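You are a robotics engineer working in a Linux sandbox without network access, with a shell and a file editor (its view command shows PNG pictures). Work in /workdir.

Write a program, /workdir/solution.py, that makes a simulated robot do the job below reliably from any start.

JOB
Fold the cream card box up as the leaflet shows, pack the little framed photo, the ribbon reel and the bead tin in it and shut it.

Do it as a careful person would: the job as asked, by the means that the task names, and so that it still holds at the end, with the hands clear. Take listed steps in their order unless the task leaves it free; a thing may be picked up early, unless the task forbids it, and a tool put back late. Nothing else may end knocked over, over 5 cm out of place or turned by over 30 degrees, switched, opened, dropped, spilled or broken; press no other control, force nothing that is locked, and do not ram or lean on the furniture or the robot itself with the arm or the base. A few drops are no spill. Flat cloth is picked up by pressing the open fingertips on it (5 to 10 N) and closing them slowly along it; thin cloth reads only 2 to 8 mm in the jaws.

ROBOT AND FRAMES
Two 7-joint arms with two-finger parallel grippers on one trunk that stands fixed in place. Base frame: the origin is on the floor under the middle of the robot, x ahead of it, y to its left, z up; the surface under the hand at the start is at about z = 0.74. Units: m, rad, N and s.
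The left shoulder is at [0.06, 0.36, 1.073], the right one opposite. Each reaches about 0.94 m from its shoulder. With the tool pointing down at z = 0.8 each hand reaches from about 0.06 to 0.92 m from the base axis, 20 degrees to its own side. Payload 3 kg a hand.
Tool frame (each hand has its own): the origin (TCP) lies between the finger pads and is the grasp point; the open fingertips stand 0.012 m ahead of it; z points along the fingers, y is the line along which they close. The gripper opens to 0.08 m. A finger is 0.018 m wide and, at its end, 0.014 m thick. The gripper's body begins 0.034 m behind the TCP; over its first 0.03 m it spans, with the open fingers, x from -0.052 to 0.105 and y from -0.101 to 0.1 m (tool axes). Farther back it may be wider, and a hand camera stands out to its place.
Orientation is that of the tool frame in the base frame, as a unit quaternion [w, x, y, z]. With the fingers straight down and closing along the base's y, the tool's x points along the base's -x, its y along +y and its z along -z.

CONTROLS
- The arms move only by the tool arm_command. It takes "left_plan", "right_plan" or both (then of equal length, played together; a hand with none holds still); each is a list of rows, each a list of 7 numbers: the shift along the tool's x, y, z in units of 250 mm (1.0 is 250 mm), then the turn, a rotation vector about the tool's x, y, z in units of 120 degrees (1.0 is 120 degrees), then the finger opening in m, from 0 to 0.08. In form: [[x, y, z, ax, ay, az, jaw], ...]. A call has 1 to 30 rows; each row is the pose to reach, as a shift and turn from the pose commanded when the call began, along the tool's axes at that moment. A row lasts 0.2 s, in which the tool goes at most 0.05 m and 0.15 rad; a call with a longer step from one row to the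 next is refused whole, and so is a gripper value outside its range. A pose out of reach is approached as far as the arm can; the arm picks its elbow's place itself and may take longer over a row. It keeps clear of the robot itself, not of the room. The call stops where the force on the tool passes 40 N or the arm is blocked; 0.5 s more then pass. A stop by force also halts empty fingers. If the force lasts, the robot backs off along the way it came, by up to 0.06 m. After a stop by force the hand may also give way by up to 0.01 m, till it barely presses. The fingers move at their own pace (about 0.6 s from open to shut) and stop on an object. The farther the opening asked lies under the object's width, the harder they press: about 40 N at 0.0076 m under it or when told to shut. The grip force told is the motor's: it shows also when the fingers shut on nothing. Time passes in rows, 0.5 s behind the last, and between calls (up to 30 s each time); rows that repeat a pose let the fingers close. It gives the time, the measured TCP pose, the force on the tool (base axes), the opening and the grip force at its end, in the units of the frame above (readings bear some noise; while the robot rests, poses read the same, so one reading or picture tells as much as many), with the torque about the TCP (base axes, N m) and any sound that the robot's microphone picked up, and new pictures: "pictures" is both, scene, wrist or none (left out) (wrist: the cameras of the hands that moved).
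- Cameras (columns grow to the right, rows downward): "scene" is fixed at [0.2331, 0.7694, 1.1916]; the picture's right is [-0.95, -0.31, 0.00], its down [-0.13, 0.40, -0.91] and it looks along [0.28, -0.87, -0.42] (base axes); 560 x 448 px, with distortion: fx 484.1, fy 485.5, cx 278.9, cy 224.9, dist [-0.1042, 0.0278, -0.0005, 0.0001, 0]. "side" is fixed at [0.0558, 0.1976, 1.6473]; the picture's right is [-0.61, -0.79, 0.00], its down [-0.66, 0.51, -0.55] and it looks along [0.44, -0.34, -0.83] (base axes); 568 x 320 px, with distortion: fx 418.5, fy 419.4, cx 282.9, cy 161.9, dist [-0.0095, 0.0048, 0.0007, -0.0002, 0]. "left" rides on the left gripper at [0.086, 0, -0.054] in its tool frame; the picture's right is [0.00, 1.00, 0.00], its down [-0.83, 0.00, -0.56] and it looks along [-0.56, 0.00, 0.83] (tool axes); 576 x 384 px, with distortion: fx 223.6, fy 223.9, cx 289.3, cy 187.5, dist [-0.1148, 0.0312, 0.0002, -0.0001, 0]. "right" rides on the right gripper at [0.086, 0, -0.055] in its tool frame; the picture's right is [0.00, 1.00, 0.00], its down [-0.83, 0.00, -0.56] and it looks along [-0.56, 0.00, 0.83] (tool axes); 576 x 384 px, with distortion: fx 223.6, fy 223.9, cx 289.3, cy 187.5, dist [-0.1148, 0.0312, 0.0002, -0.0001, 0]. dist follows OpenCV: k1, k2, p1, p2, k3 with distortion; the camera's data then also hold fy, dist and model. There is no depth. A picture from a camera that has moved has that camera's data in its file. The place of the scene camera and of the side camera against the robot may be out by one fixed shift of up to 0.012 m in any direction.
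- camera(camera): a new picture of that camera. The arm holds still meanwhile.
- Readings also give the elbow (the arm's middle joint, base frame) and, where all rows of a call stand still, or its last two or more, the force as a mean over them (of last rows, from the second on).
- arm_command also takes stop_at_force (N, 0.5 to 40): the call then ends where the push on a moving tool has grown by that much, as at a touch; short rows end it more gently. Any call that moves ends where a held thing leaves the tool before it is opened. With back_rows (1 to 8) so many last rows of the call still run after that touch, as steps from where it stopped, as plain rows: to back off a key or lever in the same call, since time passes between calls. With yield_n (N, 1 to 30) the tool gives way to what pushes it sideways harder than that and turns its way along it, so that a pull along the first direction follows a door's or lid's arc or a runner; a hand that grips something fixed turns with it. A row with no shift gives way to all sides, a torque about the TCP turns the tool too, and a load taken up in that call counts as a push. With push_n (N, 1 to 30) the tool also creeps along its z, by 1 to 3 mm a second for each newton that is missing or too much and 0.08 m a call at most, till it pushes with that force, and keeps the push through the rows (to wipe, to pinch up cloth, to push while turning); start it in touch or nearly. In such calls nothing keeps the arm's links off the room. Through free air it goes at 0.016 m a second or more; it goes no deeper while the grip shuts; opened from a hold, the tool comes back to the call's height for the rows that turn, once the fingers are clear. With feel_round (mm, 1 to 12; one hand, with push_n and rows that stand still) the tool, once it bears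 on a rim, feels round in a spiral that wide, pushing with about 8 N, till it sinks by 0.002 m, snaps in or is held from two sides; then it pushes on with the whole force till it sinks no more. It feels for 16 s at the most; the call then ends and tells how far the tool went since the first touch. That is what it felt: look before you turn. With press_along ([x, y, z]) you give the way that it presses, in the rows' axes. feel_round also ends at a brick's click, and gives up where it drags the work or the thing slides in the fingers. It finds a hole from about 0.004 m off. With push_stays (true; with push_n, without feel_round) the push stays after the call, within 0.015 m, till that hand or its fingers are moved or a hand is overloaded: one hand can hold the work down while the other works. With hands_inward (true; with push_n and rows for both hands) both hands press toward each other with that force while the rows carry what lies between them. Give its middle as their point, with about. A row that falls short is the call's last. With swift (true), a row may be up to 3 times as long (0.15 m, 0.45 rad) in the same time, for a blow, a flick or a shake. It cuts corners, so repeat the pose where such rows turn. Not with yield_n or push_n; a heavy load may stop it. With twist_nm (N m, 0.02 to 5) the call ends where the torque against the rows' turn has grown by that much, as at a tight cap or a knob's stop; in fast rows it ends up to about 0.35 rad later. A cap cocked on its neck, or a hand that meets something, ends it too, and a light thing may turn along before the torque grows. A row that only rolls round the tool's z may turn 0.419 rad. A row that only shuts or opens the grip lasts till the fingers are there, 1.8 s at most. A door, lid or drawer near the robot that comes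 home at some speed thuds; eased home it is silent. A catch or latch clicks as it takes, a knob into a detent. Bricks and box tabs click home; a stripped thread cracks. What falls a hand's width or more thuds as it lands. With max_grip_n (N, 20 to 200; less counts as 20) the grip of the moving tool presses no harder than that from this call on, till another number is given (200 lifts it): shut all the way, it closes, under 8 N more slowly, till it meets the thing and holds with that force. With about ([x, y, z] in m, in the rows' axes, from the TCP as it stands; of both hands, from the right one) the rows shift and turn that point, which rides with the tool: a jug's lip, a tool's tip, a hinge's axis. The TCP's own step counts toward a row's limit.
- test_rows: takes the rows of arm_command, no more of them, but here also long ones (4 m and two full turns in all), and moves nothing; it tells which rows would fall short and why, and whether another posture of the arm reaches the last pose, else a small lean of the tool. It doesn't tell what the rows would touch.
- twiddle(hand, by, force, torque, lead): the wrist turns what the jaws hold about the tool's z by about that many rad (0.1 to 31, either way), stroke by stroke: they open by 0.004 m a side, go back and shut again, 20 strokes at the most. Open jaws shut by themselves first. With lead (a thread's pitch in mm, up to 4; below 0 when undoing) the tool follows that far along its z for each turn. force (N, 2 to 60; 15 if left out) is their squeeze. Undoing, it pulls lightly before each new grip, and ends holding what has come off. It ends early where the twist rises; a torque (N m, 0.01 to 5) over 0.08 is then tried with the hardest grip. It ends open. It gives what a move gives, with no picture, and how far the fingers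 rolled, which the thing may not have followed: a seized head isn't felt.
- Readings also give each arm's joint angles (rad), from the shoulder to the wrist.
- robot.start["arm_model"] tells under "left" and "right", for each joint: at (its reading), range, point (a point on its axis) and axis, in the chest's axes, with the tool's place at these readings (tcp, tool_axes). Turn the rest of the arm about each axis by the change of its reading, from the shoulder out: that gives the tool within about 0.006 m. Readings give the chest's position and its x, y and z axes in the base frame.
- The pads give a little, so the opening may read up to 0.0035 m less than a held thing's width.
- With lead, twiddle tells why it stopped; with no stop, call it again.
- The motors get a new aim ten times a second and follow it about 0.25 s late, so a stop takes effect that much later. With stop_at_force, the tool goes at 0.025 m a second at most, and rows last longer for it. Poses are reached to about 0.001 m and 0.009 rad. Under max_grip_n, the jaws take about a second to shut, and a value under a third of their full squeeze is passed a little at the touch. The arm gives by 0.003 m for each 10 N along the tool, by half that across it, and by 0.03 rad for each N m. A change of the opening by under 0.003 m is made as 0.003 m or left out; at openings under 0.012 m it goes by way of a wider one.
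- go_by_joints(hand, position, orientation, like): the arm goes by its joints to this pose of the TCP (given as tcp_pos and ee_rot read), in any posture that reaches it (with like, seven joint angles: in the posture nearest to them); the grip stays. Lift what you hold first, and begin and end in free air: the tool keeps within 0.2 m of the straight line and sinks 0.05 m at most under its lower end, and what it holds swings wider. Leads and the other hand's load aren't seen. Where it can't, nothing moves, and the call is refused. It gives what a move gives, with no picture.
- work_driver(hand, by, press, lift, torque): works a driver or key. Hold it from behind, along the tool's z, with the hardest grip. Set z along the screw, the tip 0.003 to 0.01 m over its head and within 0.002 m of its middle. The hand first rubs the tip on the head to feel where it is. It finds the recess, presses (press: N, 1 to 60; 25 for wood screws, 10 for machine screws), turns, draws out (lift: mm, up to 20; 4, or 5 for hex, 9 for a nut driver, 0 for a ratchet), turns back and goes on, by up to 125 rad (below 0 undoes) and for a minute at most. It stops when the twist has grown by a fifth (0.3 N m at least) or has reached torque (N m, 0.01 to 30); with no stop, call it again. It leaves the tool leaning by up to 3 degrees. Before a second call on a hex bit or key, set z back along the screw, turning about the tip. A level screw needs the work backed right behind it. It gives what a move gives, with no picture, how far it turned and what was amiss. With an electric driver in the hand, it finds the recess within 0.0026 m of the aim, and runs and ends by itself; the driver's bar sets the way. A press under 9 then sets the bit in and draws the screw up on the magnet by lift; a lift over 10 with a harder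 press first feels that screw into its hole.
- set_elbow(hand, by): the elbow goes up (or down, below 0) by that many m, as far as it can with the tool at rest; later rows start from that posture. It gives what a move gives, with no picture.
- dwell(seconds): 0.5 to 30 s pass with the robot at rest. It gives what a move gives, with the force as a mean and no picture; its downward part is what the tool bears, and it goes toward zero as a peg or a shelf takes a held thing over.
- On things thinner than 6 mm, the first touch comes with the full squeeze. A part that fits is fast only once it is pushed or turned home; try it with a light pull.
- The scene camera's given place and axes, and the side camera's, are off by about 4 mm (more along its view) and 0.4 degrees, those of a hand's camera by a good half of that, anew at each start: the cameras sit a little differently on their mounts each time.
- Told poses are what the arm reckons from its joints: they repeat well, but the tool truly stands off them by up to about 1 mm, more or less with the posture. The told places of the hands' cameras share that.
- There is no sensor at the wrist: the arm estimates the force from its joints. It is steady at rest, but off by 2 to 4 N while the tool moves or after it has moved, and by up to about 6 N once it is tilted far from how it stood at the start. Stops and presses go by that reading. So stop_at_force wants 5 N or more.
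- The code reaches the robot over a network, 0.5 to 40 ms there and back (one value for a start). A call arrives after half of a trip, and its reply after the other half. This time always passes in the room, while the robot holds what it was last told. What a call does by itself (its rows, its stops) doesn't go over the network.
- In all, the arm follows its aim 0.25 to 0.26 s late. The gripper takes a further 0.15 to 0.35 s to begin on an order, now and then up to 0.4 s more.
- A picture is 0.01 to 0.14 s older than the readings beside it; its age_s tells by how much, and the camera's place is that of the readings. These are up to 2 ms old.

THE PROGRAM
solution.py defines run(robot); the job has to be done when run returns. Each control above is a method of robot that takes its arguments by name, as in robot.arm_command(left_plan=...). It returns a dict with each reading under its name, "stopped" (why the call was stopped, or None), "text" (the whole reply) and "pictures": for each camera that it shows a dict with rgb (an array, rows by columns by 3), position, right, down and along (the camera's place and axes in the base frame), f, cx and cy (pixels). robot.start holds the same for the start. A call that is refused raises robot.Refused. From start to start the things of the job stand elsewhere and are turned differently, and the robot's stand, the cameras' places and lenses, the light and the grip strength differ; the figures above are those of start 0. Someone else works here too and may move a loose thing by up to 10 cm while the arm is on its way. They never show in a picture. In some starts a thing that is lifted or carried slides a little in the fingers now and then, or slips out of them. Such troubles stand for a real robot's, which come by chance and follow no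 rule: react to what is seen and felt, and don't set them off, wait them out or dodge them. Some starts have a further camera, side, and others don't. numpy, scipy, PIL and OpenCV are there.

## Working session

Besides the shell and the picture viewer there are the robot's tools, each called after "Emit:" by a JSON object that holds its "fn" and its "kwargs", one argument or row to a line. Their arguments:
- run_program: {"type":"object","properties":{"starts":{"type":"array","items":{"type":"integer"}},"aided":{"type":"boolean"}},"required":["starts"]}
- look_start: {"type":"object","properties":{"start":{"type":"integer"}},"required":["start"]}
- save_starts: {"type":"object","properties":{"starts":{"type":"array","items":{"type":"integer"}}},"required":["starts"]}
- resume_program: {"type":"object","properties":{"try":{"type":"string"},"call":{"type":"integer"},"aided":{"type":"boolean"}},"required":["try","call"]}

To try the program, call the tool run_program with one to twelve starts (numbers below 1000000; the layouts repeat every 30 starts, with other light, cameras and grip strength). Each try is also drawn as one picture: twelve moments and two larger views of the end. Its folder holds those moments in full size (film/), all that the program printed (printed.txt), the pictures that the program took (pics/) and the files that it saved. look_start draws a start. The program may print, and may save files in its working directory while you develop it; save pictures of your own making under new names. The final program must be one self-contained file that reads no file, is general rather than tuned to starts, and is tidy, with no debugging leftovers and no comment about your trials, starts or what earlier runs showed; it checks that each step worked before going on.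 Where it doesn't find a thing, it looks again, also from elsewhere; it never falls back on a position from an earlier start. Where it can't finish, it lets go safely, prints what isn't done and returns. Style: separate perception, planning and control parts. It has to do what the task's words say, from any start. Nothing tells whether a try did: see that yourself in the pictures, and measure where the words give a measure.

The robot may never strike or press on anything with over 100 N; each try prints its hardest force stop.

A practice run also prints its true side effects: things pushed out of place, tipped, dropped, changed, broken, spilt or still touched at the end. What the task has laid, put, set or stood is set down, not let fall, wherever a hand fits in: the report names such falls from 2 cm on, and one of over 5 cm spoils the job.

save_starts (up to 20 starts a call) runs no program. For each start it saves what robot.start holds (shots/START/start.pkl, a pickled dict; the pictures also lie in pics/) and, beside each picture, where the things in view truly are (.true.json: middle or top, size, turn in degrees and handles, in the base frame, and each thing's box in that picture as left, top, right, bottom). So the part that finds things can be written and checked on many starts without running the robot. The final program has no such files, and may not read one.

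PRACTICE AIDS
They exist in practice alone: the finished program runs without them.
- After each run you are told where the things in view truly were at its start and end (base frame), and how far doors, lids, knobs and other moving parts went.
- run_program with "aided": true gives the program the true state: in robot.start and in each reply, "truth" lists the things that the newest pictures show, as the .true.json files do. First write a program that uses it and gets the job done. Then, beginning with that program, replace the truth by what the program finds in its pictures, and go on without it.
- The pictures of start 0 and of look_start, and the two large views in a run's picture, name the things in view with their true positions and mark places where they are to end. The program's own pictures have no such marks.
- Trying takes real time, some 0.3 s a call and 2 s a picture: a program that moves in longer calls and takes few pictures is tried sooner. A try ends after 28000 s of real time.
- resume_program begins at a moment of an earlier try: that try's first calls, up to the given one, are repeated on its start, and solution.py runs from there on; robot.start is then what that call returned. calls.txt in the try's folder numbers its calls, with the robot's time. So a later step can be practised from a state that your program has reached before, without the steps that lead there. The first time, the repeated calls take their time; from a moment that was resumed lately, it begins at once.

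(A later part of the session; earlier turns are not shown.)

```bash
cd /workdir && wc -l dev/p/*.py solution.py && cat dev/b.sh && cat dev/hook.py && ls
```

```text
   170 dev/p/a_model.py
   365 dev/p/b_see.py
   317 dev/p/c_plan.py
   264 dev/p/d_ctrl.py
   498 dev/p/e_job.py
  1724 solution.py
  3338 total
#!/bin/bash
cd /workdir; cat dev/p/a_model.py dev/p/b_see.py dev/p/c_plan.py dev/p/d_ctrl.py dev/p/e_job.py "$@" > solution.py; python3 -c "exec(open('/workdir/solution.py').read())"


# ---- DEV HOOK ----
import traceback, pickle, base64, zlib, time as _time
np.set_printoptions(precision=1, suppress=True, linewidth=200)
_SHORT = {'right side': ('side', 1), 'left side': ('side', -1), 'right front ear': ('front ear', 1), 'left front ear': ('front ear', -1),
          'right back ear': ('back ear', 1), 'left back ear': ('back ear', -1), 'front wall': 'front wall', 'wall top': 'wall top',
          'inner wall': 'inner wall', 'back wall': 'back wall', 'lid': 'lid', 'lid flap': 'flap', 'right lid wing': ('wing', 1), 'left lid wing': ('wing', -1)}
_AB = dict(zip(_SHORT.values(), 'Rs Ls RFe LFe RBe LBe F T I B L Fl Rw Lw'.split()))
_D = dict(n=0, T={}, gap=999, last=0, k=0, cpu=_time.process_time())
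import builtins
QUIET = 1
def print(*a):
    with open('log.txt', 'a') as f: builtins.print(*a, file=f)
    if not QUIET or str(a[0]).startswith(('Trying', 'Giving', 'The ', 'Traceback')): builtins.print(*[str(x)[:(1500 if 'Traceback' in str(x) else 170)] for x in a])
_call = Hands.call
def _hcall(self, control, **a):
    r = _call(self, control, **a)
    _D['n'] += 1; _D['hand'] = a.get('camera')
    if control != 'camera': _D['last'] = _D['n']; _D['T'] = {}
    tr = r.get('truth')
    if isinstance(tr, dict): tr = tr.get('things')
    if control == 'camera':
        for t in tr or []: _D['T'][t['name']] = t
    _D['gap'] = min(_D['gap'], self.gap(self.joints()))
    ex = [l for l in r['text'].split('\n') if not l.startswith(('left_', 'right_', 'chest', 'clock', 'left joints allow', 'right joints allow', 'stops so far', 'truth'))]
    if ex and control in ('arm_command', 'dwell'): print('   !', _D['n'], ' | '.join(ex)[:200])
    return r
Hands.call = _hcall
def _report(job, tag):
    T, sc = _D['T'], job.scene
    s = f"[{_D['n']} t={job.hands.state['clock']:.0f} cpu={_time.process_time()-_D['cpu']:.0f}] {tag} box={sc.box.pose}"
    b = T.get('cream card box')
    if b and not sc.box.tipped:
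        s += f" err={vec(sc.box.pose[0]-b['centre'][0]*1000, sc.box.pose[1]-b['centre'][1]*1000, wrap(sc.box.pose[2]-b['yaw']))}"
    for k, h in _SHORT.items():
        t = T.get('cream card box ' + k)
        now = (round(sc.box.angles[h]), t and round(t['now'])); was = _D.setdefault('was', {}).get(h, (0, 0))
        if abs(now[0] - was[0]) > 2.5 or (t and abs(now[1] - (was[1] or 0)) > 2.5 and now[1] > -5): _D['was'][h] = (now[0], now[1] if t else was[1]); s += f" {_AB[h]}={sc.box.angles[h]:.0f}" + (f"/{t['now']:.0f}" if t else '')
    if _D['gap'] < 15: s += f" GAP {_D['gap']:.0f}"
    for th in THINGS:
        t = T.get(th.name)
        if t:
            c = np.array(t['centre']) * 1000; was = _D.setdefault('things', {}).get(th.name)
            if was is not None and np.linalg.norm(c - was) > 3: s += f" {th.name.split()[-1]}->{c.round().astype(int)}" + (f"tilt{t['tilt']}" if t.get('tilt') else '') + (f"e{np.linalg.norm(sc.places[th][:2] - c[:2]):.0f}" if th in sc.places else '?')
            _D['things'][th.name] = c
    _D['gap'] = 999
    print(s)
def _state(job):
    sc = job.scene
    return dict(box=(sc.box.pose, sc.box.angles, sc.box.tipped), places={t.name: p for t, p in sc.places.items()}, packed=[t.name for t in sc.packed],
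                table=dict(sc.table.__dict__), cams={h: c.__dict__ for h, c in job.hands.cameras.items()}, aim={h: tuple(p) for h, p in job.hands.aim.items()},
                start={k: job.hands.state[k] for k in ('arm_model', 'chest position', 'chest axes')}, call=_D['last'], k=_D['k'],
                job={k: v for k, v in job.__dict__.items() if k not in ('hands', 'scene', 'rivals')})
_vinit = View.__init__
def _hvinit(self, picture, camera, solids=(), balls=()):
    balls = list(balls); pickle.dump((_D['n'], _D['hand'], solids, balls), open('masks.pkl', 'ab')); _vinit(self, picture, camera, solids, balls)
View.__init__ = _hvinit
_fit = fit_box
def fit_box(*a, **k):
    f = _fit(*a, **k); _D['fit'] = (f.support, round(f.share, 2)); return f
_follow = Scene.follow_box
def _hfollow(self, views, doubtful=(), rivals=()):
    b = self.box; r = _follow(self, views, doubtful, rivals)
    pickle.dump(dict(n=_D['n'], k=_D['k'], count=len(views), box=(b.pose, b.angles, b.tipped), doubtful=list(doubtful), rivals=[(x.pose, x.angles, x.tipped) for x in rivals],
                     ok=r, truth=dict(_D['T']), after=(self.box.pose, self.box.angles, self.box.tipped)), open('follows.pkl', 'ab'))
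    if not r: print('   follow failed', _D['n'], _D['fit'])
    return r
Scene.follow_box = _hfollow
_insp = Job.inspect
def _hinsp(self, *a, **k):
    r = _insp(self, *a, **k); _report(self, f"inspect {_D['fit']}"); return r
Job.inspect = _hinsp
_conf = Job.confirm
def _hconf(self, *a, **k):
    try: return _conf(self, *a, **k)
    finally: _report(self, f"  confirm {_D['fit']}") if VERBOSE else 0
Job.confirm = _hconf
_surv = Job.survey
def _hsurv(self):
    if RESUME:
        st = RESUME; sc = self.scene
        sc.box = Box(*st['box']); by = {t.name: t for t in THINGS}
        sc.places = {by[n]: p for n, p in st['places'].items()}; sc.packed = {by[n] for n in st['packed']}
        sc.table = Table.__new__(Table); sc.table.__dict__.update(st['table'])
        for h in HANDS: self.hands.cameras[h].__dict__.update(st['cams'][h]); self.hands.aim[h] = Pose(*st['aim'][h])
        self.__dict__.update(st['job']); t = sc.table; self.hands.wall = min(-600, t.points[t.top & (t.points[..., 0] < t.edge + 250), 1].min()); self.hands.clicks = 2 * (st['k'] > 8); _D['n'] = _D['last'] = st['call']
        return
    _surv(self); _report(self, f"survey {_D['fit']}")
    print('   edge', self.scene.table.edge, self.hands.wall, 'things', {t.name[-5:]: p for t, p in self.scene.places.items()}, 'cam', [c.error for c in self.hands.cameras.values()])
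Job.survey = _hsurv
_carry = Job.carry_out
def _hcarry(self, what, *a):
    _D['k'] += 1
    if RESUME and _D['k'] < RESUME['k']: return
    pickle.dump(_state(self), open(f"state{_D['k']}.pkl", 'wb'))
    if STOP and _D['k'] >= STOP: raise SystemExit
    print(f"== {_D['k']} {what.what} (call {_D['last']})")
    return _carry(self, what, *a)
Job.carry_out = _hcarry
_tinit = Trouble.__init__
def _htinit(self, *a):
    _tinit(self, *a); print('   TROUBLE at', _D['n'], [f'{f.name}:{f.lineno}' for f in traceback.extract_stack()[:-1] if not f.name.startswith('_')][-5:])
Trouble.__init__ = _htinit
RESUME = None; STOP = 0; VERBOSE = 0
def run(robot):
    if RESUME: robot.start.update({k: v for k, v in RESUME['start'].items()})
    try: Job(robot).run()
    except SystemExit: pass
    except Exception: print(traceback.format_exc())
dev
out
pics
runs
shots
solution.py
start0
```

```bash
cd /workdir && cat dev/p/e_job.py
```

```text
# ======================================================================================
# The job
# ======================================================================================

ATTEMPTS = 3
ROLL = ('front wall', 'wall top', 'inner wall')
UNLOCKED = ((0, 20, 20), (45, 28, 24), (52, 56, 49), (51, 34, 75))      # what a roll may spring back to

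Step = namedtuple('Step', 'what action is_done hinges')


class Job:
    def __init__(self, robot):
        self.hands, self.scene = Hands(robot), Scene()
        self.doubtful, self.rivals, self.holder = [], [], None

    @property
    def stance(self):
        return Stance(self.scene.box)

    def angle(self, hinge):
        return self.scene.box.angles[hinge]

    def expect(self, angles, besides=(), tipped=None):
        """Notes the folds that a move should leave; the next look measures them, but not those besides."""
        before = self.scene.box
        self.scene.box = Box(before.pose, {**before.angles, **angles, **dict(besides)}, before.tipped if tipped is None else tipped)
        self.doubtful, self.rivals = list(angles), [before]

    # ---------------------------------------------------------------- getting about

    def travel(self, hand, goal, height=None, then=()):
        """Up, across and down to a goal; the hand turns only well away from the other one.

        With a height the hand keeps to it exactly; otherwise it flies well above the box, into a
        posture that also suits the poses to be taken then."""
        hands, stance = self.hands, self.stance
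        start, other, outward = hands.aim[hand], hands.aim[HANDS[hand == 'left']].position, stance.outward(hand)
        level = TABLE_Z + (height or max(135, stance.height() + 70))
        rise, over = (shifted(pose, Z * max(0, level - pose.position[2])) for pose in (start, goal))
        turning = np.linalg.norm(turn_between(start.axes, goal.axes)) > 0.45
        apart = 240 if turning else 190 if abs((goal.position - start.position) @ stance.ex) > 80 else 0
        leave, arrive = (shifted(pose, outward * max(0, apart - (pose.position - other) @ outward) * (apart > 0))
                         for pose in (rise, over))
        rise, leave, arrive, over = (within_reach(hand, pose) for pose in (rise, leave, arrive, over))
        way = [pose for last, pose in ((start, rise), (rise, leave)) if np.linalg.norm(pose.position - last.position) > 4]
        if not height:
            hands.move(hand, way)
            hands.fly(hand, arrive, [over, goal, *then])
            way = []
        way += [arrive, over] + [shifted(goal, Z * z) for z in (48, 36, 24, 13, 4) if z < (over.position - goal.position)[2]]
        hands.move(hand, way + [goal], trim=True)

    def watch(self):
        """Takes both hands up to their ends of the box, the outer one first."""
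        stance = self.stance
        for hand in sorted(HANDS, key=lambda h: (self.hands.aim[h].position - stance.watching(h).position) @ stance.outward(h)):
            self.travel(hand, stance.watching(hand))

    def overlook(self, x, y=0.0):
        goals = {hand: Pose(vec(x, y + side * 215, TABLE_Z + 305), tool(-X, -10), OPEN) for hand, side in zip(HANDS, (1, -1))}
        for hand in HANDS[::1 if y > 0 else -1]:
            self.hands.fly(hand, goals[hand])
        self.hands.move_both({hand: [goal] for hand, goal in goals.items()}, trim=True)
        return self.views()

    def let_go(self):
        """Frees both hands from whatever they were at; one that holds the box down goes last."""
        for hand in sorted(HANDS, key=lambda h: h == self.holder):
            try:
                self.free(hand)
            except Trouble as trouble:
                print(f'Freeing the {hand} hand: {trouble}.')

    def free(self, hand):
        """Sets down what the hand carries, opens it a little and lifts it."""
        hands = self.hands
        now = hands.measured(hand)
        hands.aim[hand] = now._replace(jaw=hands.aim[hand].jaw)
        height = now.position[2] - TABLE_Z
        if 35 < now.jaw < 60 and now.jaw > hands.aim[hand].jaw + 4:
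            hands.feel(hand, shifted(hands.aim[hand], Z * (16 - height)), 6)
        if 2 < now.jaw < 60 and height < 200:
            hands.grip(hand, now.jaw + 14)
        start = hands.aim[hand]
        if start.position[2] < TABLE_Z + 150:
            outward = self.stance.outward(hand) if self.scene.box else 0 * X
            hands.move(hand, [shifted(start, Z * 65), shifted(start, Z * (TABLE_Z + 215 - start.position[2]) + 40 * outward)], step=15)

    # ---------------------------------------------------------------- looking

    def views(self):
        return [self.hands.view(hand) for hand in HANDS]

    def survey(self):
        for x in (380, 480, 560, 420, 520):
            try:
                views = self.overlook(x)
                self.scene.box = Scene.find_blank(views)
                if self.scene.box is None:
                    continue
                views += self.overlook(self.scene.box.pose[0] + 40, self.scene.box.at(0, 64, 0)[1])
                self.watch()
                if self.scene.survey(views + self.views(), self.scene.box):
                    self.hands.wall = min(self.hands.wall, self.scene.table.right_end)
                    return
            except Trouble as trouble:
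                print(f'Looking for the box: {trouble}.')
        raise Trouble('the flat box was not found')

    def inspect(self):
        """Looks at the box from both ends, and from higher up if it is not found."""
        self.watch()
        views = self.views()
        if not self.scene.follow_box(views, self.doubtful, self.rivals):
            views = self.overlook(self.scene.box.pose[0], self.scene.box.at(0, 64, 0)[1])
            if not self.scene.follow_box(views, self.doubtful, self.rivals):
                raise Trouble('the box was not found')
            self.watch()
        self.doubtful, self.rivals = [], []
        self.scene.follow_things(views)

    def confirm(self, hand):
        """A last look by the working hand, in case the box was moved meanwhile."""
        before = self.scene.box.pose
        if not self.scene.follow_box([self.hands.view(hand)]):
            raise Trouble('the box is not in sight')
        if np.linalg.norm((self.scene.box.pose - before) * (1, 1, 3)) > 9:
            raise Trouble('the box has been moved')

    def find(self, thing):
        """Looks for a thing from the usual places, then all along the table."""
        x = self.scene.box.pose[0]
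        for spot in ((x, 0), (x, 130), (x, -130), (x - 110, 0), (x + 100, 0)):
            if thing in self.scene.follow_things(self.overlook(*spot)):
                return
        raise Trouble(f'the {thing.name} was not found')

    # ---------------------------------------------------------------- moving the things and the box

    def others(self, thing):
        return {t: pose for t, pose in self.scene.places.items() if t is not thing}

    def pick(self, thing):
        """Grips a thing after a close look at it, and gives the hand that holds it."""
        scene = self.scene
        for offset in (30, 10, 50, 30):
            if thing not in scene.places:
                self.find(thing)
                self.watch()
            pose = scene.places.pop(thing)
            hand = nearer_hand(pose)
            turn = grasp_turn(scene.table, thing, pose, self.others(thing))
            axes = tool(vec(*heading(pose[2] + turn), 0))
            other = HANDS[hand == 'left']
            self.travel(other, self.stance.aside(other))
            self.travel(hand, Pose(on_table((0, 0), pose, 125) - axes[:, 0] * offset, axes, OPEN))
            seen = find_thing([self.hands.view(hand)], thing, CARD * (thing in scene.packed))
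            if seen is None:
                continue
            seen[2] = pose[2] if thing is REEL else pose[2] + wrap(seen[2] - pose[2], 180)
            scene.places[thing] = seen
            if np.linalg.norm((seen - pose) * (1, 1, 0.7)) > 15:
                continue
            inside = thing in scene.packed and np.all(abs(scene.box.local(on_table((0, 0), seen))[:2]) < (SIDE_X, END_Y))
            grip = Pose(on_table((0, 0), seen, 16 + CARD * inside), tool(vec(*heading(seen[2] + turn), 0)),
                        min(OPEN, thing.width + (9 if inside else 22)))
            self.travel(hand, shifted(grip, Z * 50 * inside), 70)
            if inside and self.hands.feel(hand, grip, 10):
                raise Trouble(f'the fingers do not get down beside the {thing.name}')
            if abs(self.hands.grip(hand, thing.width - 9) - thing.width) < 4:
                return hand
            self.hands.grip(hand, grip.jaw)
        raise Trouble(f'the {thing.name} could not be gripped')

    def put(self, hand, thing, place, height):
        """Carries the held thing at this height of the tool, sets it down and lets go."""
        self.travel(hand, shifted(place, Z * 4), height)
        if self.hands.measured(hand).jaw < thing.width - 5:
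            raise Trouble(f'the {thing.name} slipped out of the fingers')
        self.hands.move(hand, [place], step=2)
        self.hands.grip(hand, thing.width + 4)
        self.hands.move(hand, [shifted(self.hands.aim[hand], Z * z) for z in (10, 22, 80)])

    def set_aside(self, thing, room):
        hand = self.pick(thing)
        spot = spare_place(self.scene.table, room, thing, self.scene.places.pop(thing), self.others(thing))
        self.put(hand, thing, self.hands.aim[hand]._replace(position=on_table((0, 0), spot, 16.3)), 40)
        self.scene.places[thing] = spot

    def take_handle(self):
        stance = self.stance
        hand, grip = stance.handle(30)
        other = HANDS[hand == 'left']
        self.travel(other, stance.aside(other))
        self.travel(hand, stance.handle(30, 40)[1])
        self.hands.move(hand, [grip], step=12, trim=True)
        self.hands.grip(hand, 12)
        if not 1 < self.hands.grip(hand, 0) < 14:
            raise Trouble('the fingers missed the wall of the box')
        return hand

    def drop_handle(self, hand):
        self.hands.grip(hand, 26)
        self.hands.move(hand, [self.stance.handle(26, 50)[1]], step=15)

    def slide_box(self, goal):
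        hand, box = self.take_handle(), self.scene.box
        way = [box.but(pose) for pose in slide_path(box.pose, goal)]
        self.hands.move(hand, [Stance(b).handle(0)[1] for b in way], step=12, turn=3)
        self.scene.box = way[-1]
        self.drop_handle(hand)

    def make_room(self, folds):
        """Sets aside what lies in the way and, once it has a wall to take it by, slides the box to a good place."""
        scene = self.scene
        for _ in range(6):
            loose = {thing: pose for thing, pose in scene.places.items() if thing not in scene.packed}
            goal = work_place(scene.table, scene.box, loose, folds)
            room = room_needed(scene.table, scene.box, goal)
            blocking = in_the_way(scene.table, room, loose)
            if blocking:
                self.set_aside(blocking[0], room)
            elif goal is not scene.box.pose and self.angle(('side', self.stance.near)) > 70:
                self.slide_box(goal)
            else:
                return
            self.inspect()

    # ---------------------------------------------------------------- folding

    def hold_down(self, hand, x, y, camera_side, jaw, force):
        """Presses the card on the table with the open fingertips; the other hand then checks where it lies."""
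        hands, self.holder = self.hands, hand
        contact = touching(self.scene.box.at(x, y, CARD), tool(camera_side), jaw)
        self.travel(hand, shifted(contact, Z * 6))
        idle = hands.force(hand)
        hands.move(hand, [contact, pushing(hand, contact, -0.6 * force * Z)], step=3)
        felt = hands.force(hand) - idle
        hands.move(hand, [pushing(hand, hands.aim[hand], felt * (0.7, 0.7, 1) - force * Z)] * 2, step=3)
        if hands.force(hand)[2] - idle[2] < 0.5 * force or abs(hands.measured(hand).position[2] - contact.position[2]) > 2.5:
            raise Trouble('the fingertips do not hold the card down')
        self.confirm(HANDS[hand == 'left'])

    def lift_edge(self, blade, then, flat=True):
        """Raises a panel: the finger feels the card's height, then bears on its cut edge and swings it up."""
        hands, hand, length = self.hands, blade.hand, blade.length
        supported = (blade.origin[0] - self.scene.table.edge) / max(0.05, -blade.outward[0]) - 30
        probe, over = (min(length - 32, max(-35, supported)), 7) if flat else (-35, length + 8)
        self.travel(hand, blade.at(probe, 9), then=[blade.at(length + 8, 2), *then])
        hands.move(hand, [blade.at(probe, CARD / 2)], step=2)
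        blade.felt[1] += blade.read(hands.measured(hand))[1] - CARD
        hands.move(hand, [blade.at(probe, over), blade.at(length + 4.5, over), blade.at(length + 4.5, 2)], step=12)
        height = 2.6 - blade.read(hands.measured(hand))[1]
        hands.move(hand, [blade.at(length + 4.5, height), blade.on_edge(0, 0, height), blade.on_edge(0, 6.6, height)], step=2)
        blade.felt[0] += np.clip(blade.read(hands.measured(hand))[0] - length + 1, -4, 4) * flat
        hands.move(hand, [blade.on_edge(0, 11, height)], step=2)
        given = np.clip(length - 1 - blade.read(hands.measured(hand))[0], 0, 3) * flat
        hands.move(hand, [blade.on_edge(a, np.interp(a, (20, 60), (11 + 2 * given, 7)), height) for a in (0, 3, *range(7, 71, 7))])

    def fold_over(self, blade, start, peak, force, spread=False):
        """Bends a panel to a peak well past upright and holds it there, since it springs part of the way back."""
        hands, hand, length = self.hands, blade.hand, blade.length
        self.lift_edge(blade, [blade.on_face(peak)], flat=start < 3)
        hands.move(hand, [blade.at(18, length + 12), blade.at(length + 8, length)])
        way = [blade.on_face(a, np.interp(a, (120, peak), (4, force)) if force else 0, spread=spread)
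               for a in np.linspace(20, peak, 15)]
        hands.move(hand, [blade.at(length + 8, 8)] + way + way[-1:] * 2)
        hands.wait(8)
        hands.move(hand, [blade.on_face(a, spread=spread) for a in np.linspace(peak, 48, 10)]
                   + [blade.at(length + 6, length - 8), blade.at(length + 6, length + 20)])

    def fold_side(self, hinge):
        stance, side = self.stance, hinge[1]
        end = 1 if side * stance.ex[1] * stance.ey[1] > 0.2 else -1
        hand, holder = (stance.back, stance.front)[::end]
        self.hold_down(holder, 0, -97 * end, -side * stance.ex, OPEN, 28)
        blade = Blade(hand, self.scene.box, (side * SIDE_X, 50 * end), side * X, SIDE_LENGTH, end * stance.ey)
        start = self.angle(hinge)
        self.expect({hinge: 87}, {('front ear', side): -12, ('back ear', side): -12})
        self.fold_over(blade, start, 147, 12)

    def fold_ear(self, hinge):
        name, side = hinge
        end, stance = 1 if name == 'back ear' else -1, self.stance
        hand, holder = (stance.back, stance.front)[::end]
        self.hold_down(holder, 0, -150 if end > 0 else 200, -end * stance.ey, 60, 15)
        stance = self.stance
        self.expect({hinge: 92, ('side', side): 84})
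        way = [ear_pose(stance, side, end, a) for a in np.linspace(0, 150, 15)]
        self.travel(hand, ear_pose(stance, side, end, 0, 21), then=way)
        self.hands.move(hand, [ear_pose(stance, side, end, 0, 12)] + way + way[-1:])
        self.hands.wait(8)
        way = [ear_pose(stance, side, end, a)._replace(axes=way[-1].axes) for a in np.linspace(150, 55, 6)]
        self.hands.move(hand, way + [shifted(way[-1], Z * 60)])

    def true_sides(self):
        """Pushes the side walls upright again, so that the front ears stand clear of the front crease's ends."""
        stance = self.stance
        self.hold_down(stance.back, 0, 200, stance.ey, 60, 15)
        for side in (1, -1):
            blade = Blade(stance.front, self.scene.box, (side * SIDE_X, -35), side * X, SIDE_LENGTH, -stance.ey)
            self.expect({('side', side): 87})
            self.travel(stance.front, blade.at(22, 30))
            self.hands.move(stance.front, [blade.at(u, 30) for u in (8, -3.3, -6.3, -6.3, -6.3, -6.3, -2, 14)] + [blade.at(14, 70)])

    def roll_front(self):
        """Raises the front wall, rolls the inner wall over the ears and presses its tabs home."""
        hands, stance = self.hands, self.stance
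        hand, x = stance.front, 38 * stance.near
        self.hold_down(stance.back, -x, 97, -stance.homeward, OPEN, 27)
        stance = self.stance
        blade = Blade(hand, stance.box, (x, -END_Y), -Y, 95, stance.homeward)
        wall, roll = self.angle('front wall'), self.angle('wall top') + self.angle('inner wall')
        self.expect({'front wall': 89}, {'wall top': 85, 'inner wall': 95, ('side', 1): 89.5, ('side', -1): 89.5})
        self.rivals += [stance.box.but(angles=zip(ROLL, angles)) for angles in UNLOCKED]
        if roll < 12:
            lifter = Blade(hand, stance.box, (0, -125), -Y, 46.5, stance.homeward)
            self.lift_edge(lifter, [blade.at(104, 4), blade.at(-20, 10)])
            hands.wait(5)
            blade.felt = lifter.felt
            hands.move(hand, [blade.at(70, 62), blade.at(104, 58)])
        else:
            self.travel(hand, blade.at(104, 58) if roll < 80 else righting_path(stance, blade, wall)[0])
        raising, rolling, tucking = roll_paths(blade)
        for way in (raising, rolling, tucking) if roll < 80 else (righting_path(stance, blade, wall), tucking[8:]):
            hands.move(hand, way, step=8, sliding=True)
        hands.move(hand, pinch_path(stance, blade), sliding=True)
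        if not 6 < hands.measured(hand).jaw < 12.5:
            raise Trouble('the inner wall did not come upright')
        hands.grip(hand, 13)
        self.seat_tabs(blade)
        hands.move(hand, [backing_pose(stance, blade, u, z, 0, jaw) for u, z, jaw in ((3.5, 12, 13), *[(8, 12, 24)] * 3, (8, 70, 24))],
                   step=15, sliding=True)

    def seat_tabs(self, blade):
        """The palm's edge presses the roll down, harder and harder, while the inner finger keeps the tabs over their slots."""
        hands, hand, stance = self.hands, blade.hand, self.stance
        astride = backing_pose(stance, blade, 3.5, 12, 0, 13, lean=12)
        hands.move(hand, [astride], step=3, turn=4)
        idle = hands.force(hand)
        hands.move(hand, [shifted(astride, -6 * Z)], step=2)
        hands.move(hand, [pushing(hand, rocked(stance, hands.aim[hand], 7), -3 * stance.ey)], step=1.5, sliding=True)
        for force in (20, 28, 33, 35, 35):
            lack = force - np.linalg.norm(hands.force(hand) - idle)
            hands.move(hand, [pushing(hand, hands.aim[hand], -0.7 * lack * Z)] * 4, step=2, sliding=True)
        hands.move(hand, [astride], step=3, sliding=True)

    def crease_back(self):
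        """Folds the back wall by tipping the tray up onto it, which leaves the lid flat on the table."""
        hands, stance = self.hands, self.stance
        self.hold_down(stance.back, 0, 245, stance.ey, 60, 25)
        stance, start = self.stance, self.angle('back wall')
        self.travel(stance.front, tipping_pose(stance, start, gap=12))
        self.expect({'back wall': 43}, tipped=True)
        hands.move(stance.front, [tipping_pose(stance, start, gap=2), tipping_pose(stance, start, 11)], step=3)
        hands.move(stance.front, [tipping_pose(stance, a, 11) for a in np.linspace(start, 86, 30)])
        hands.wait(8)
        hands.move(stance.front, [tipping_pose(stance, a, np.interp(a, (50, 86), (3, 11))) for a in np.linspace(86, 50, 12)]
                   + [tipping_pose(stance, 48, gap=8), tipping_pose(stance, 45, gap=25)])

    def hold_lid(self):
        stance = self.stance
        self.travel(stance.back, stance.watching(stance.back, 370))
        self.hold_down(stance.front, 0, 136, -stance.ey, 60, 27)

    def fold_wing(self, hinge):
        self.hold_lid()
        stance, side, start = self.stance, hinge[1], self.angle(hinge)
        self.expect({hinge: 94})
        blade = Blade(stance.back, stance.box, (side * WING_X, 239), side * X, WING_LENGTH, stance.ey, 10)
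        self.fold_over(blade, start, 156, 7)

    def fold_flap(self):
        self.hold_lid()
        stance, start = self.stance, self.angle('flap')
        self.expect({'flap': 62})
        blade = Blade(stance.back, stance.box, (40 * stance.near, FLAP_Y), Y, FLAP_LENGTH, stance.homeward)
        self.fold_over(blade, start, 104, 0, spread=True)

    def set_tray_down(self):
        hand, box = self.take_handle(), self.scene.box
        self.expect({'back wall': 40}, tipped=False)
        self.hands.move(hand, [Stance(box.but(angles={'back wall': a})).handle(0)[1]
                               for a in np.linspace(box.angles['back wall'], 0, 14)])
        self.drop_handle(hand)

    # ---------------------------------------------------------------- packing and shutting

    def is_packed(self, thing):
        """Whether the thing was last seen on the box's floor, clear of the walls and of where flap and wings come down."""
        if thing not in self.scene.places:
            return False
        x, y, _ = self.scene.box.local(on_table(footprint(thing), self.scene.places[thing])).T
        return abs(x).max() < 76 and y.min() > -62 and y.max() < 72

    def pack(self, things):
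        """Packs the first of these things that is not in the box."""
        thing = next((thing for thing in things if not self.is_packed(thing)), things[-1])
        if thing not in self.scene.places:
            self.find(thing)
            self.watch()
        if self.is_packed(thing):
            return
        stance = self.stance
        hand = self.pick(thing)
        over_lid = stance.box.local(self.hands.aim[hand].position)[1] > END_Y
        self.scene.places.pop(thing)
        self.scene.packed.add(thing)
        self.put(hand, thing, Pose(stance.box.at(*thing.seat, 19), tool(stance.outward(hand)), thing.width - 9),
                 stance.height() + 30 if over_lid else 72)

    def shut(self):
        """One hand brings the lid over and backs the wall; the other tucks the flap in behind the front roll."""
        hands, stance = self.hands, self.stance
        front, back = stance.front, stance.back
        wall, lid = self.angle('back wall'), self.angle('lid')
        self.travel(back, stance.aside(back))
        self.travel(front, stance.poking(front, -90, 38, 35))
        hands.move(front, [stance.poking(front, -END_Y - 2, 38, 35)], step=6, trim=True)
        along = np.interp(wall + lid, (60, 85), (130, 95))
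        behind = lid_pose(stance, wall, lid, along + 2, gap=14)
        self.travel(back, shifted(behind, 25 * stance.ey))
        self.expect({'back wall': 88, 'lid': 92})
        way = [behind] + [lid_pose(stance, a, lid, along) for a in np.linspace(wall, 88, 10)]
        way += [lid_pose(stance, 88, a, min(along, r), jaw) for a, r, jaw in ((10, 128, 20), (20, 120, 50), (30, 105, OPEN)) if a > lid]
        hands.move(back, way)
        hands.move(back, [lid_pose(stance, 86, 40, 88, OPEN), spanning_pose(stance, 43, 7.5)], step=15)
        hands.move(back, [spanning_pose(stance, a) for a in (42, 32, 22)], step=5)
        hands.move(front, [stance.poking(front, -110, 40, 35), stance.poking(front, -110, 95, 30),
                           flap_pose(stance, 22, 55, gap=10)], step=20)
        hands.move(front, [flap_pose(stance, 22, a, n) for a, n in ((60, 0), (75, 1), (85, 2), (93, 3), (99, 4))], step=4)
        hands.move_both({front: [flap_pose(stance, a, 99, 4) for a in (19, 16, 13)],
                         back: [spanning_pose(stance, a) for a in (19, 16, 13)]})
        hands.move(front, [stance.poking(front, -95, 66, 25), stance.poking(front, -170, 90, 25)], step=20)
        hands.move(back, [spanning_pose(stance, a) for a in (7, 3, 0, -2)], turn=3)
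        hands.wait(8)
        self.scene.box.angles['flap'] = 89
        hands.move(back, [shifted(hands.aim[back], stance.ey * y + Z * z) for y, z in ((5, 3), (12, 50))], step=5)

    # ---------------------------------------------------------------- the order of work

    def steps(self):
        def folding(what, action, least, *hinges):
            return Step(what, action, lambda: all(self.angle(hinge) > least for hinge in hinges), hinges)

        def packing(things):
            return Step(f'pack the {things[-1].name}', partial(self.pack, things), lambda: all(map(self.is_packed, things)), ())

        def pair(name, action, least):
            return [folding(f'fold the {which} {name}', partial(action, (name, side)), least, (name, side))
                    for which, side in (('near', self.stance.near), ('far', -self.stance.near))]

        return [
            *pair('side', self.fold_side, 76), *pair('back ear', self.fold_ear, 65), *pair('front ear', self.fold_ear, 65),
            folding('true the sides', self.true_sides, 80, ('side', 1), ('side', -1)),
            Step('roll and lock the front wall', self.roll_front, lambda: self.angle('front wall') > 78 and self.hands.clicks,
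                 ('front wall',)),
            folding('fold the back wall', self.crease_back, 28, 'back wall'),
            *pair('wing', self.fold_wing, 86), folding('fold the flap', self.fold_flap, 45, 'flap'),
            Step('set the tray down', self.set_tray_down, lambda: not self.scene.box.tipped, ()),
            *(packing(THINGS[:count]) for count in (1, 2, 3)),
            Step('shut the lid', self.shut, lambda: self.angle('back wall') + self.angle('lid') > 172, ())]

    def carry_out(self, step, later):
        for _ in range(ATTEMPTS):
            try:
                if step.hinges:
                    self.make_room([s.hinges for s in (step, *later) if s.hinges])
                step.action()
            except Trouble as trouble:
                print(f'Trying to {step.what}: {trouble}.')
                self.scene.box, *self.rivals = *self.rivals, self.scene.box
                self.let_go()
            self.inspect()
            if step.is_done():
                return
        raise Trouble(f'could not {step.what}')

    def run(self):
        remaining = ['fold the box', 'pack it', 'shut it']
        try:
            self.survey()
            steps = self.steps()
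            for k, step in enumerate(steps):
                remaining = [later.what for later in steps[k:]]
                self.carry_out(step, steps[k + 1:])
            print('The box is folded, packed and shut.')
        except Trouble as trouble:
            print(f'Giving up: {trouble}. Not done: {", ".join(remaining)}.')
            try:
                self.let_go()
            except Trouble as second:
                print(f'The hands could not be lifted clear: {second}.')


def run(robot):
    Job(robot).run()
```

Emit:
{"fn": "run_program", "kwargs": {
  "starts": [39,53,43,38,25,31,32,33,34,36],
  "aided": true
}}

```text
start 39: the program ran to its end; ended at 991 s after 480 calls; force stops 0; side effects: none; picture: runs/082_start39/film.png
truly, at the start (base frame, m): cream card box middle [0.62, 0.025, 0.741], turned 179.0 degrees; little framed photo middle [0.667, 0.307, 0.748], turned -74.0 degrees; cream card box inside top [0.62, 0.023, 0.743], turned 179.0 degrees; ribbon reel middle [0.53, 0.287, 0.749], turned -102.0 degrees; bead tin middle [0.608, -0.348, 0.749], turned -75.0 degrees; cream card box inner wall middle [0.623, 0.175, 0.741], turned to 0.0 degrees (shut 90.0, open 0.0); cream card box right front ear middle [0.513, 0.129, 0.741], turned to -0.0 degrees (shut 90.0, open 0.0); cream card box wall top middle [0.622, 0.15, 0.741], turned to -0.0 degrees (shut 90.0, open 0.0); cream card box front wall middle [0.622, 0.124, 0.741], turned to -0.0 degrees (shut 90.0, open 0.0); cream card box lid middle [0.616, -0.169, 0.741], turned to 0.0 degrees (shut 90.0, open 0.0); cream card box left lid wing middle [0.715, -0.174, 0.741], turned to 0.0 degrees (shut 90.0, open 0.0); cream card box lid flap middle [0.614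, -0.258, 0.741], turned to 0.0 degrees (shut 90.0, open 0.0); cream card box back wall middle [0.618, -0.075, 0.741], turned to -0.0 degrees (shut 90.0, open 0.0); cream card box left back ear middle [0.727, -0.076, 0.741], turned to 0.0 degrees (shut 90.0, open 0.0); cream card box right lid wing middle [0.516, -0.169, 0.741], turned to 0.0 degrees (shut 90.0, open 0.0); cream card box right side middle [0.511, 0.027, 0.741], turned to 0.0 degrees (shut 90.0, open 0.0)
truly, at the end (base frame, m): cream card box middle [0.477, 0.065, 0.741], turned -177.0 degrees; little framed photo middle [0.509, 0.081, 0.751], turned -177.0 degrees; cream card box inside top [0.477, 0.063, 0.743], turned -177.0 degrees; ribbon reel middle [0.454, 0.027, 0.752], turned -128.0 degrees; bead tin middle [0.439, 0.089, 0.752], turned -87.0 degrees; cream card box wall top middle [0.473, 0.138, 0.787], turned to 80.1 degrees (shut 90.0, open 0.0); cream card box front wall middle [0.473, 0.141, 0.764], turned to 89.4 degrees (shut 90.0, open 0.0); cream card box inner wall middle [0.473, 0.134, 0.766], turned to 98.9 degrees (shut 90.0, open 0.0); cream card box lid flap middle [0.473, 0.13, 0.767], turned to 86.2 degrees (shut 90.0, open 0.0); cream card box left front ear middle [0.531, 0.141, 0.764], turned to 89.6 degrees (shut 90.0, open 0.0); cream card box right front ear middle [0.415, 0.135, 0.764], turned to 89.6 degrees (shut 90.0, open 0.0); cream card box back wall middle [0.481, -0.013, 0.764], turned to 87.3 degrees (shut 90.0, open 0.0); cream card box right back ear middle [0.419, -0.012, 0.764], turned to 89.6 degrees (shut 90.0, open 0.0); cream card box left back ear middle [0.542, -0.006, 0.764], turned to 89.5 degrees (shut 90.0, open 0.0); cream card box lid middle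 [0.477, 0.057, 0.786], turned to 93.4 degrees (shut 90.0, open 0.0); cream card box left lid wing middle [0.558, 0.064, 0.769], turned to 93.5 degrees (shut 90.0, open 0.0)
truly, parts that move: cream card box inner wall turns from 90 (shut) to 0 (open) degrees: 0 at the start, 0 to 129.9 on the way, 98.9 at the end; cream card box right front ear turns from 90 (shut) to 0 (open) degrees: -0 at the start, -32.7 to 160 on the way, 89.6 at the end; cream card box wall top turns from 90 (shut) to 0 (open) degrees: -0 at the start, -0.2 to 83.2 on the way, 80.1 at the end; cream card box front wall turns from 90 (shut) to 0 (open) degrees: -0 at the start, -0.1 to 90.7 on the way, 89.4 at the end; cream card box lid turns from 90 (shut) to 0 (open) degrees: 0 at the start, -0.9 to 93.4 on the way, 93.4 at the end; cream card box left lid wing turns from 90 (shut) to 0 (open) degrees: 0 at the start, 0 to 158.6 on the way, 93.5 at the end; cream card box lid flap turns from 90 (shut) to 0 (open) degrees: 0 at the start, 0 to 100.8 on the way, 86.2 at the end; cream card box back wall turns from 90 (shut) to 0 (open) degrees: -0 at the start, -0.6 to 90.7 on the way, 87.3 at the end
The box is folded, packed and shut.

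start 53: the program ran to its end; ended at 655 s after 307 calls; force stops 2, the hardest at 40 N; side effects: none; picture: runs/082_start53/film.png
truly, at the start (base frame, m): cream card box middle [0.581, 0.072, 0.741], turned -179.0 degrees; little framed photo middle [0.641, 0.312, 0.748], turned -57.0 degrees; cream card box inside top [0.581, 0.07, 0.743], turned -179.0 degrees; ribbon reel middle [0.498, 0.357, 0.749], turned -94.0 degrees; bead tin middle [0.555, -0.293, 0.749], turned -89.0 degrees; cream card box lid middle [0.585, -0.122, 0.741], turned to 0.0 degrees (shut 90.0, open 0.0); gift box leaflet middle [0.813, -0.07, 0.873], turned -97.0 degrees; cream card box left lid wing middle [0.684, -0.122, 0.741], turned to 0.0 degrees (shut 90.0, open 0.0); cream card box lid flap middle [0.587, -0.211, 0.741], turned to 0.0 degrees (shut 90.0, open 0.0); cream card box back wall middle [0.583, -0.028, 0.741], turned to -0.0 degrees (shut 90.0, open 0.0); cream card box left back ear middle [0.692, -0.025, 0.741], turned to 0.0 degrees (shut 90.0, open 0.0); cream card box right lid wing middle [0.486, -0.127, 0.741], turned to 0.0 degrees (shut 90.0, open 0.0); cream card box right front ear middle [0.469, 0.171, 0.741], turned to -0.0 degrees (shut 90.0, open 0.0); cream card box right back ear middle [0.474, -0.03, 0.741], turned to 0.0 degrees (shut 90.0, open 0.0); cream card box inner wall middle [0.577, 0.222, 0.741], turned to 0.0 degrees (shut 90.0, open 0.0); cream card box wall top middle [0.578, 0.197, 0.741], turned to -0.0 degrees (shut 90.0, open 0.0)
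truly, at the end (base frame, m): cream card box middle [0.463, 0.08, 0.792], turned -180.0 degrees; little framed photo middle [0.641, 0.312, 0.748], turned -57.0 degrees; cream card box inside top [0.463, 0.078, 0.792], turned -180.0 degrees; ribbon reel middle [0.498, 0.357, 0.749], turned -94.0 degrees; bead tin middle [0.603, -0.311, 0.749], turned -89.0 degrees; cream card box right lid wing middle [0.384, -0.098, 0.759], turned to 94.6 degrees (shut 90.0, open 0.0); cream card box wall top middle [0.463, 0.105, 0.875], turned to 77.5 degrees (shut 90.0, open 0.0); cream card box inner wall middle [0.463, 0.116, 0.856], turned to 101.4 degrees (shut 90.0, open 0.0); cream card box front wall middle [0.463, 0.123, 0.86], turned to 89.5 degrees (shut 90.0, open 0.0); cream card box lid middle [0.465, -0.094, 0.741], turned to -0.0 degrees (shut 90.0, open 0.0); cream card box right front ear middle [0.404, 0.119, 0.858], turned to 89.6 degrees (shut 90.0, open 0.0); cream card box lid flap middle [0.465, -0.184, 0.742], turned to 0.2 degrees (shut 90.0, open 0.0); cream card box left front ear middle [0.521, 0.12, 0.858], turned to 89.6 degrees (shut 90.0, open 0.0); cream card box right back ear middle [0.402, 0.01, 0.761], turned to 91.1 degrees (shut 90.0, open 0.0); cream card box right side middle [0.376, 0.064, 0.809], turned to 88.7 degrees (shut 90.0, open 0.0); cream card box left side middle [0.55, 0.066, 0.809], turned to 88.7 degrees (shut 90.0, open 0.0)
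truly, parts that move: cream card box lid turns from 90 (shut) to 0 (open) degrees: 0 at the start, -0.2 to 0.2 on the way, -0 at the end; cream card box left lid wing turns from 90 (shut) to 0 (open) degrees: 0 at the start, 0 to 0.3 on the way, 0.3 at the end; cream card box lid flap turns from 90 (shut) to 0 (open) degrees: 0 at the start, 0 to 0.2 on the way, 0.2 at the end; cream card box back wall turns from 90 (shut) to 0 (open) degrees: -0 at the start, -0 to 42.4 on the way, 41.3 at the end; cream card box left back ear turns from 90 (shut) to 0 (open) degrees: 0 at the start, -27.6 to 157.4 on the way, 91.5 at the end; cream card box right lid wing turns from 90 (shut) to 0 (open) degrees: 0 at the start, 0 to 159 on the way, 94.6 at the end; cream card box right front ear turns from 90 (shut) to 0 (open) degrees: -0 at the start, -27.9 to 159.4 on the way, 89.6 at the end; cream card box right back ear turns from 90 (shut) to 0 (open) degrees: 0 at the start, -27.9 to 155.5 on the way, 91.1 at the end
Trying to fold the near back ear: stopped in row 5 (left hand): the force on the tool passed its limit at 40 N (the readings are from after the stop); the commanded pose 
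Giving up: stopped in row 2 (left hand): the force on the tool passed its limit at 40 N (the readings are from after the stop); the commanded pose is now the measured one

start 43: the program ran to its end; ended at 479 s after 211 calls; force stops 0; side effects: none; picture: runs/082_start43/film.png
truly, at the start (base frame, m): cream card box middle [0.673, 0.027, 0.741], turned 8.0 degrees; little framed photo middle [0.779, 0.359, 0.748], turned -108.0 degrees; cream card box inside top [0.673, 0.028, 0.743], turned 8.0 degrees; ribbon reel middle [0.6, 0.403, 0.749], turned -95.0 degrees; bead tin middle [0.669, -0.225, 0.749], turned -77.0 degrees; cream card box left lid wing middle [0.548, 0.208, 0.741], turned to 0.0 degrees (shut 90.0, open 0.0); cream card box lid flap middle [0.635, 0.307, 0.741], turned to 0.0 degrees (shut 90.0, open 0.0); cream card box lid middle [0.647, 0.218, 0.741], turned to 0.0 degrees (shut 90.0, open 0.0); cream card box left front ear middle [0.578, -0.089, 0.741], turned to -0.0 degrees (shut 90.0, open 0.0); cream card box left back ear middle [0.552, 0.11, 0.741], turned to 0.0 degrees (shut 90.0, open 0.0); cream card box inner wall middle [0.693, -0.123, 0.741], turned to 0.0 degrees (shut 90.0, open 0.0); cream card box back wall middle [0.659, 0.125, 0.741], turned to -0.0 degrees (shut 90.0, open 0.0); cream card box wall top middle [0.689, -0.097, 0.741], turned to -0.0 degrees (shut 90.0, open 0.0); cream card box front wall middle [0.686, -0.072, 0.741], turned to -0.0 degrees (shut 90.0, open 0.0); cream card box left side middle [0.565, 0.012, 0.741], turned to 0.0 degrees (shut 90.0, open 0.0); cream card box right lid wing middle [0.745, 0.234, 0.741], turned to 0.0 degrees (shut 90.0, open 0.0)
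truly, at the end (base frame, m): cream card box middle [0.569, -0.029, 0.742], turned -5.0 degrees; little framed photo middle [0.779, 0.359, 0.748], turned -108.0 degrees; cream card box inside top [0.569, -0.028, 0.743], turned -5.0 degrees; ribbon reel middle [0.6, 0.403, 0.749], turned -95.0 degrees; bead tin middle [0.724, -0.231, 0.749], turned -78.0 degrees; cream card box left front ear middle [0.5, -0.094, 0.769], turned to 94.4 degrees (shut 90.0, open 0.0); cream card box front wall middle [0.56, -0.128, 0.742], turned to 0.0 degrees (shut 90.0, open 0.0); cream card box wall top middle [0.557, -0.154, 0.742], turned to -0.2 degrees (shut 90.0, open 0.0); cream card box inner wall middle [0.555, -0.179, 0.742], turned to 0.2 degrees (shut 90.0, open 0.0); cream card box left side middle [0.479, -0.021, 0.764], turned to 79.8 degrees (shut 90.0, open 0.0); cream card box right front ear middle [0.655, -0.139, 0.763], turned to -11.5 degrees (shut 90.0, open 0.0); cream card box left back ear middle [0.51, 0.049, 0.768], turned to 91.7 degrees (shut 90.0, open 0.0); cream card box right side middle [0.658, -0.037, 0.764], turned to 81.5 degrees (shut 90.0, open 0.0); cream card box lid flap middle [0.594, 0.252, 0.742], turned to 0.1 degrees (shut 90.0, open 0.0); cream card box lid middle [0.586, 0.163, 0.741], turned to 0.0 degrees (shut 90.0, open 0.0); cream card box right back ear middle [0.64, 0.037, 0.767], turned to 92.0 degrees (shut 90.0, open 0.0)
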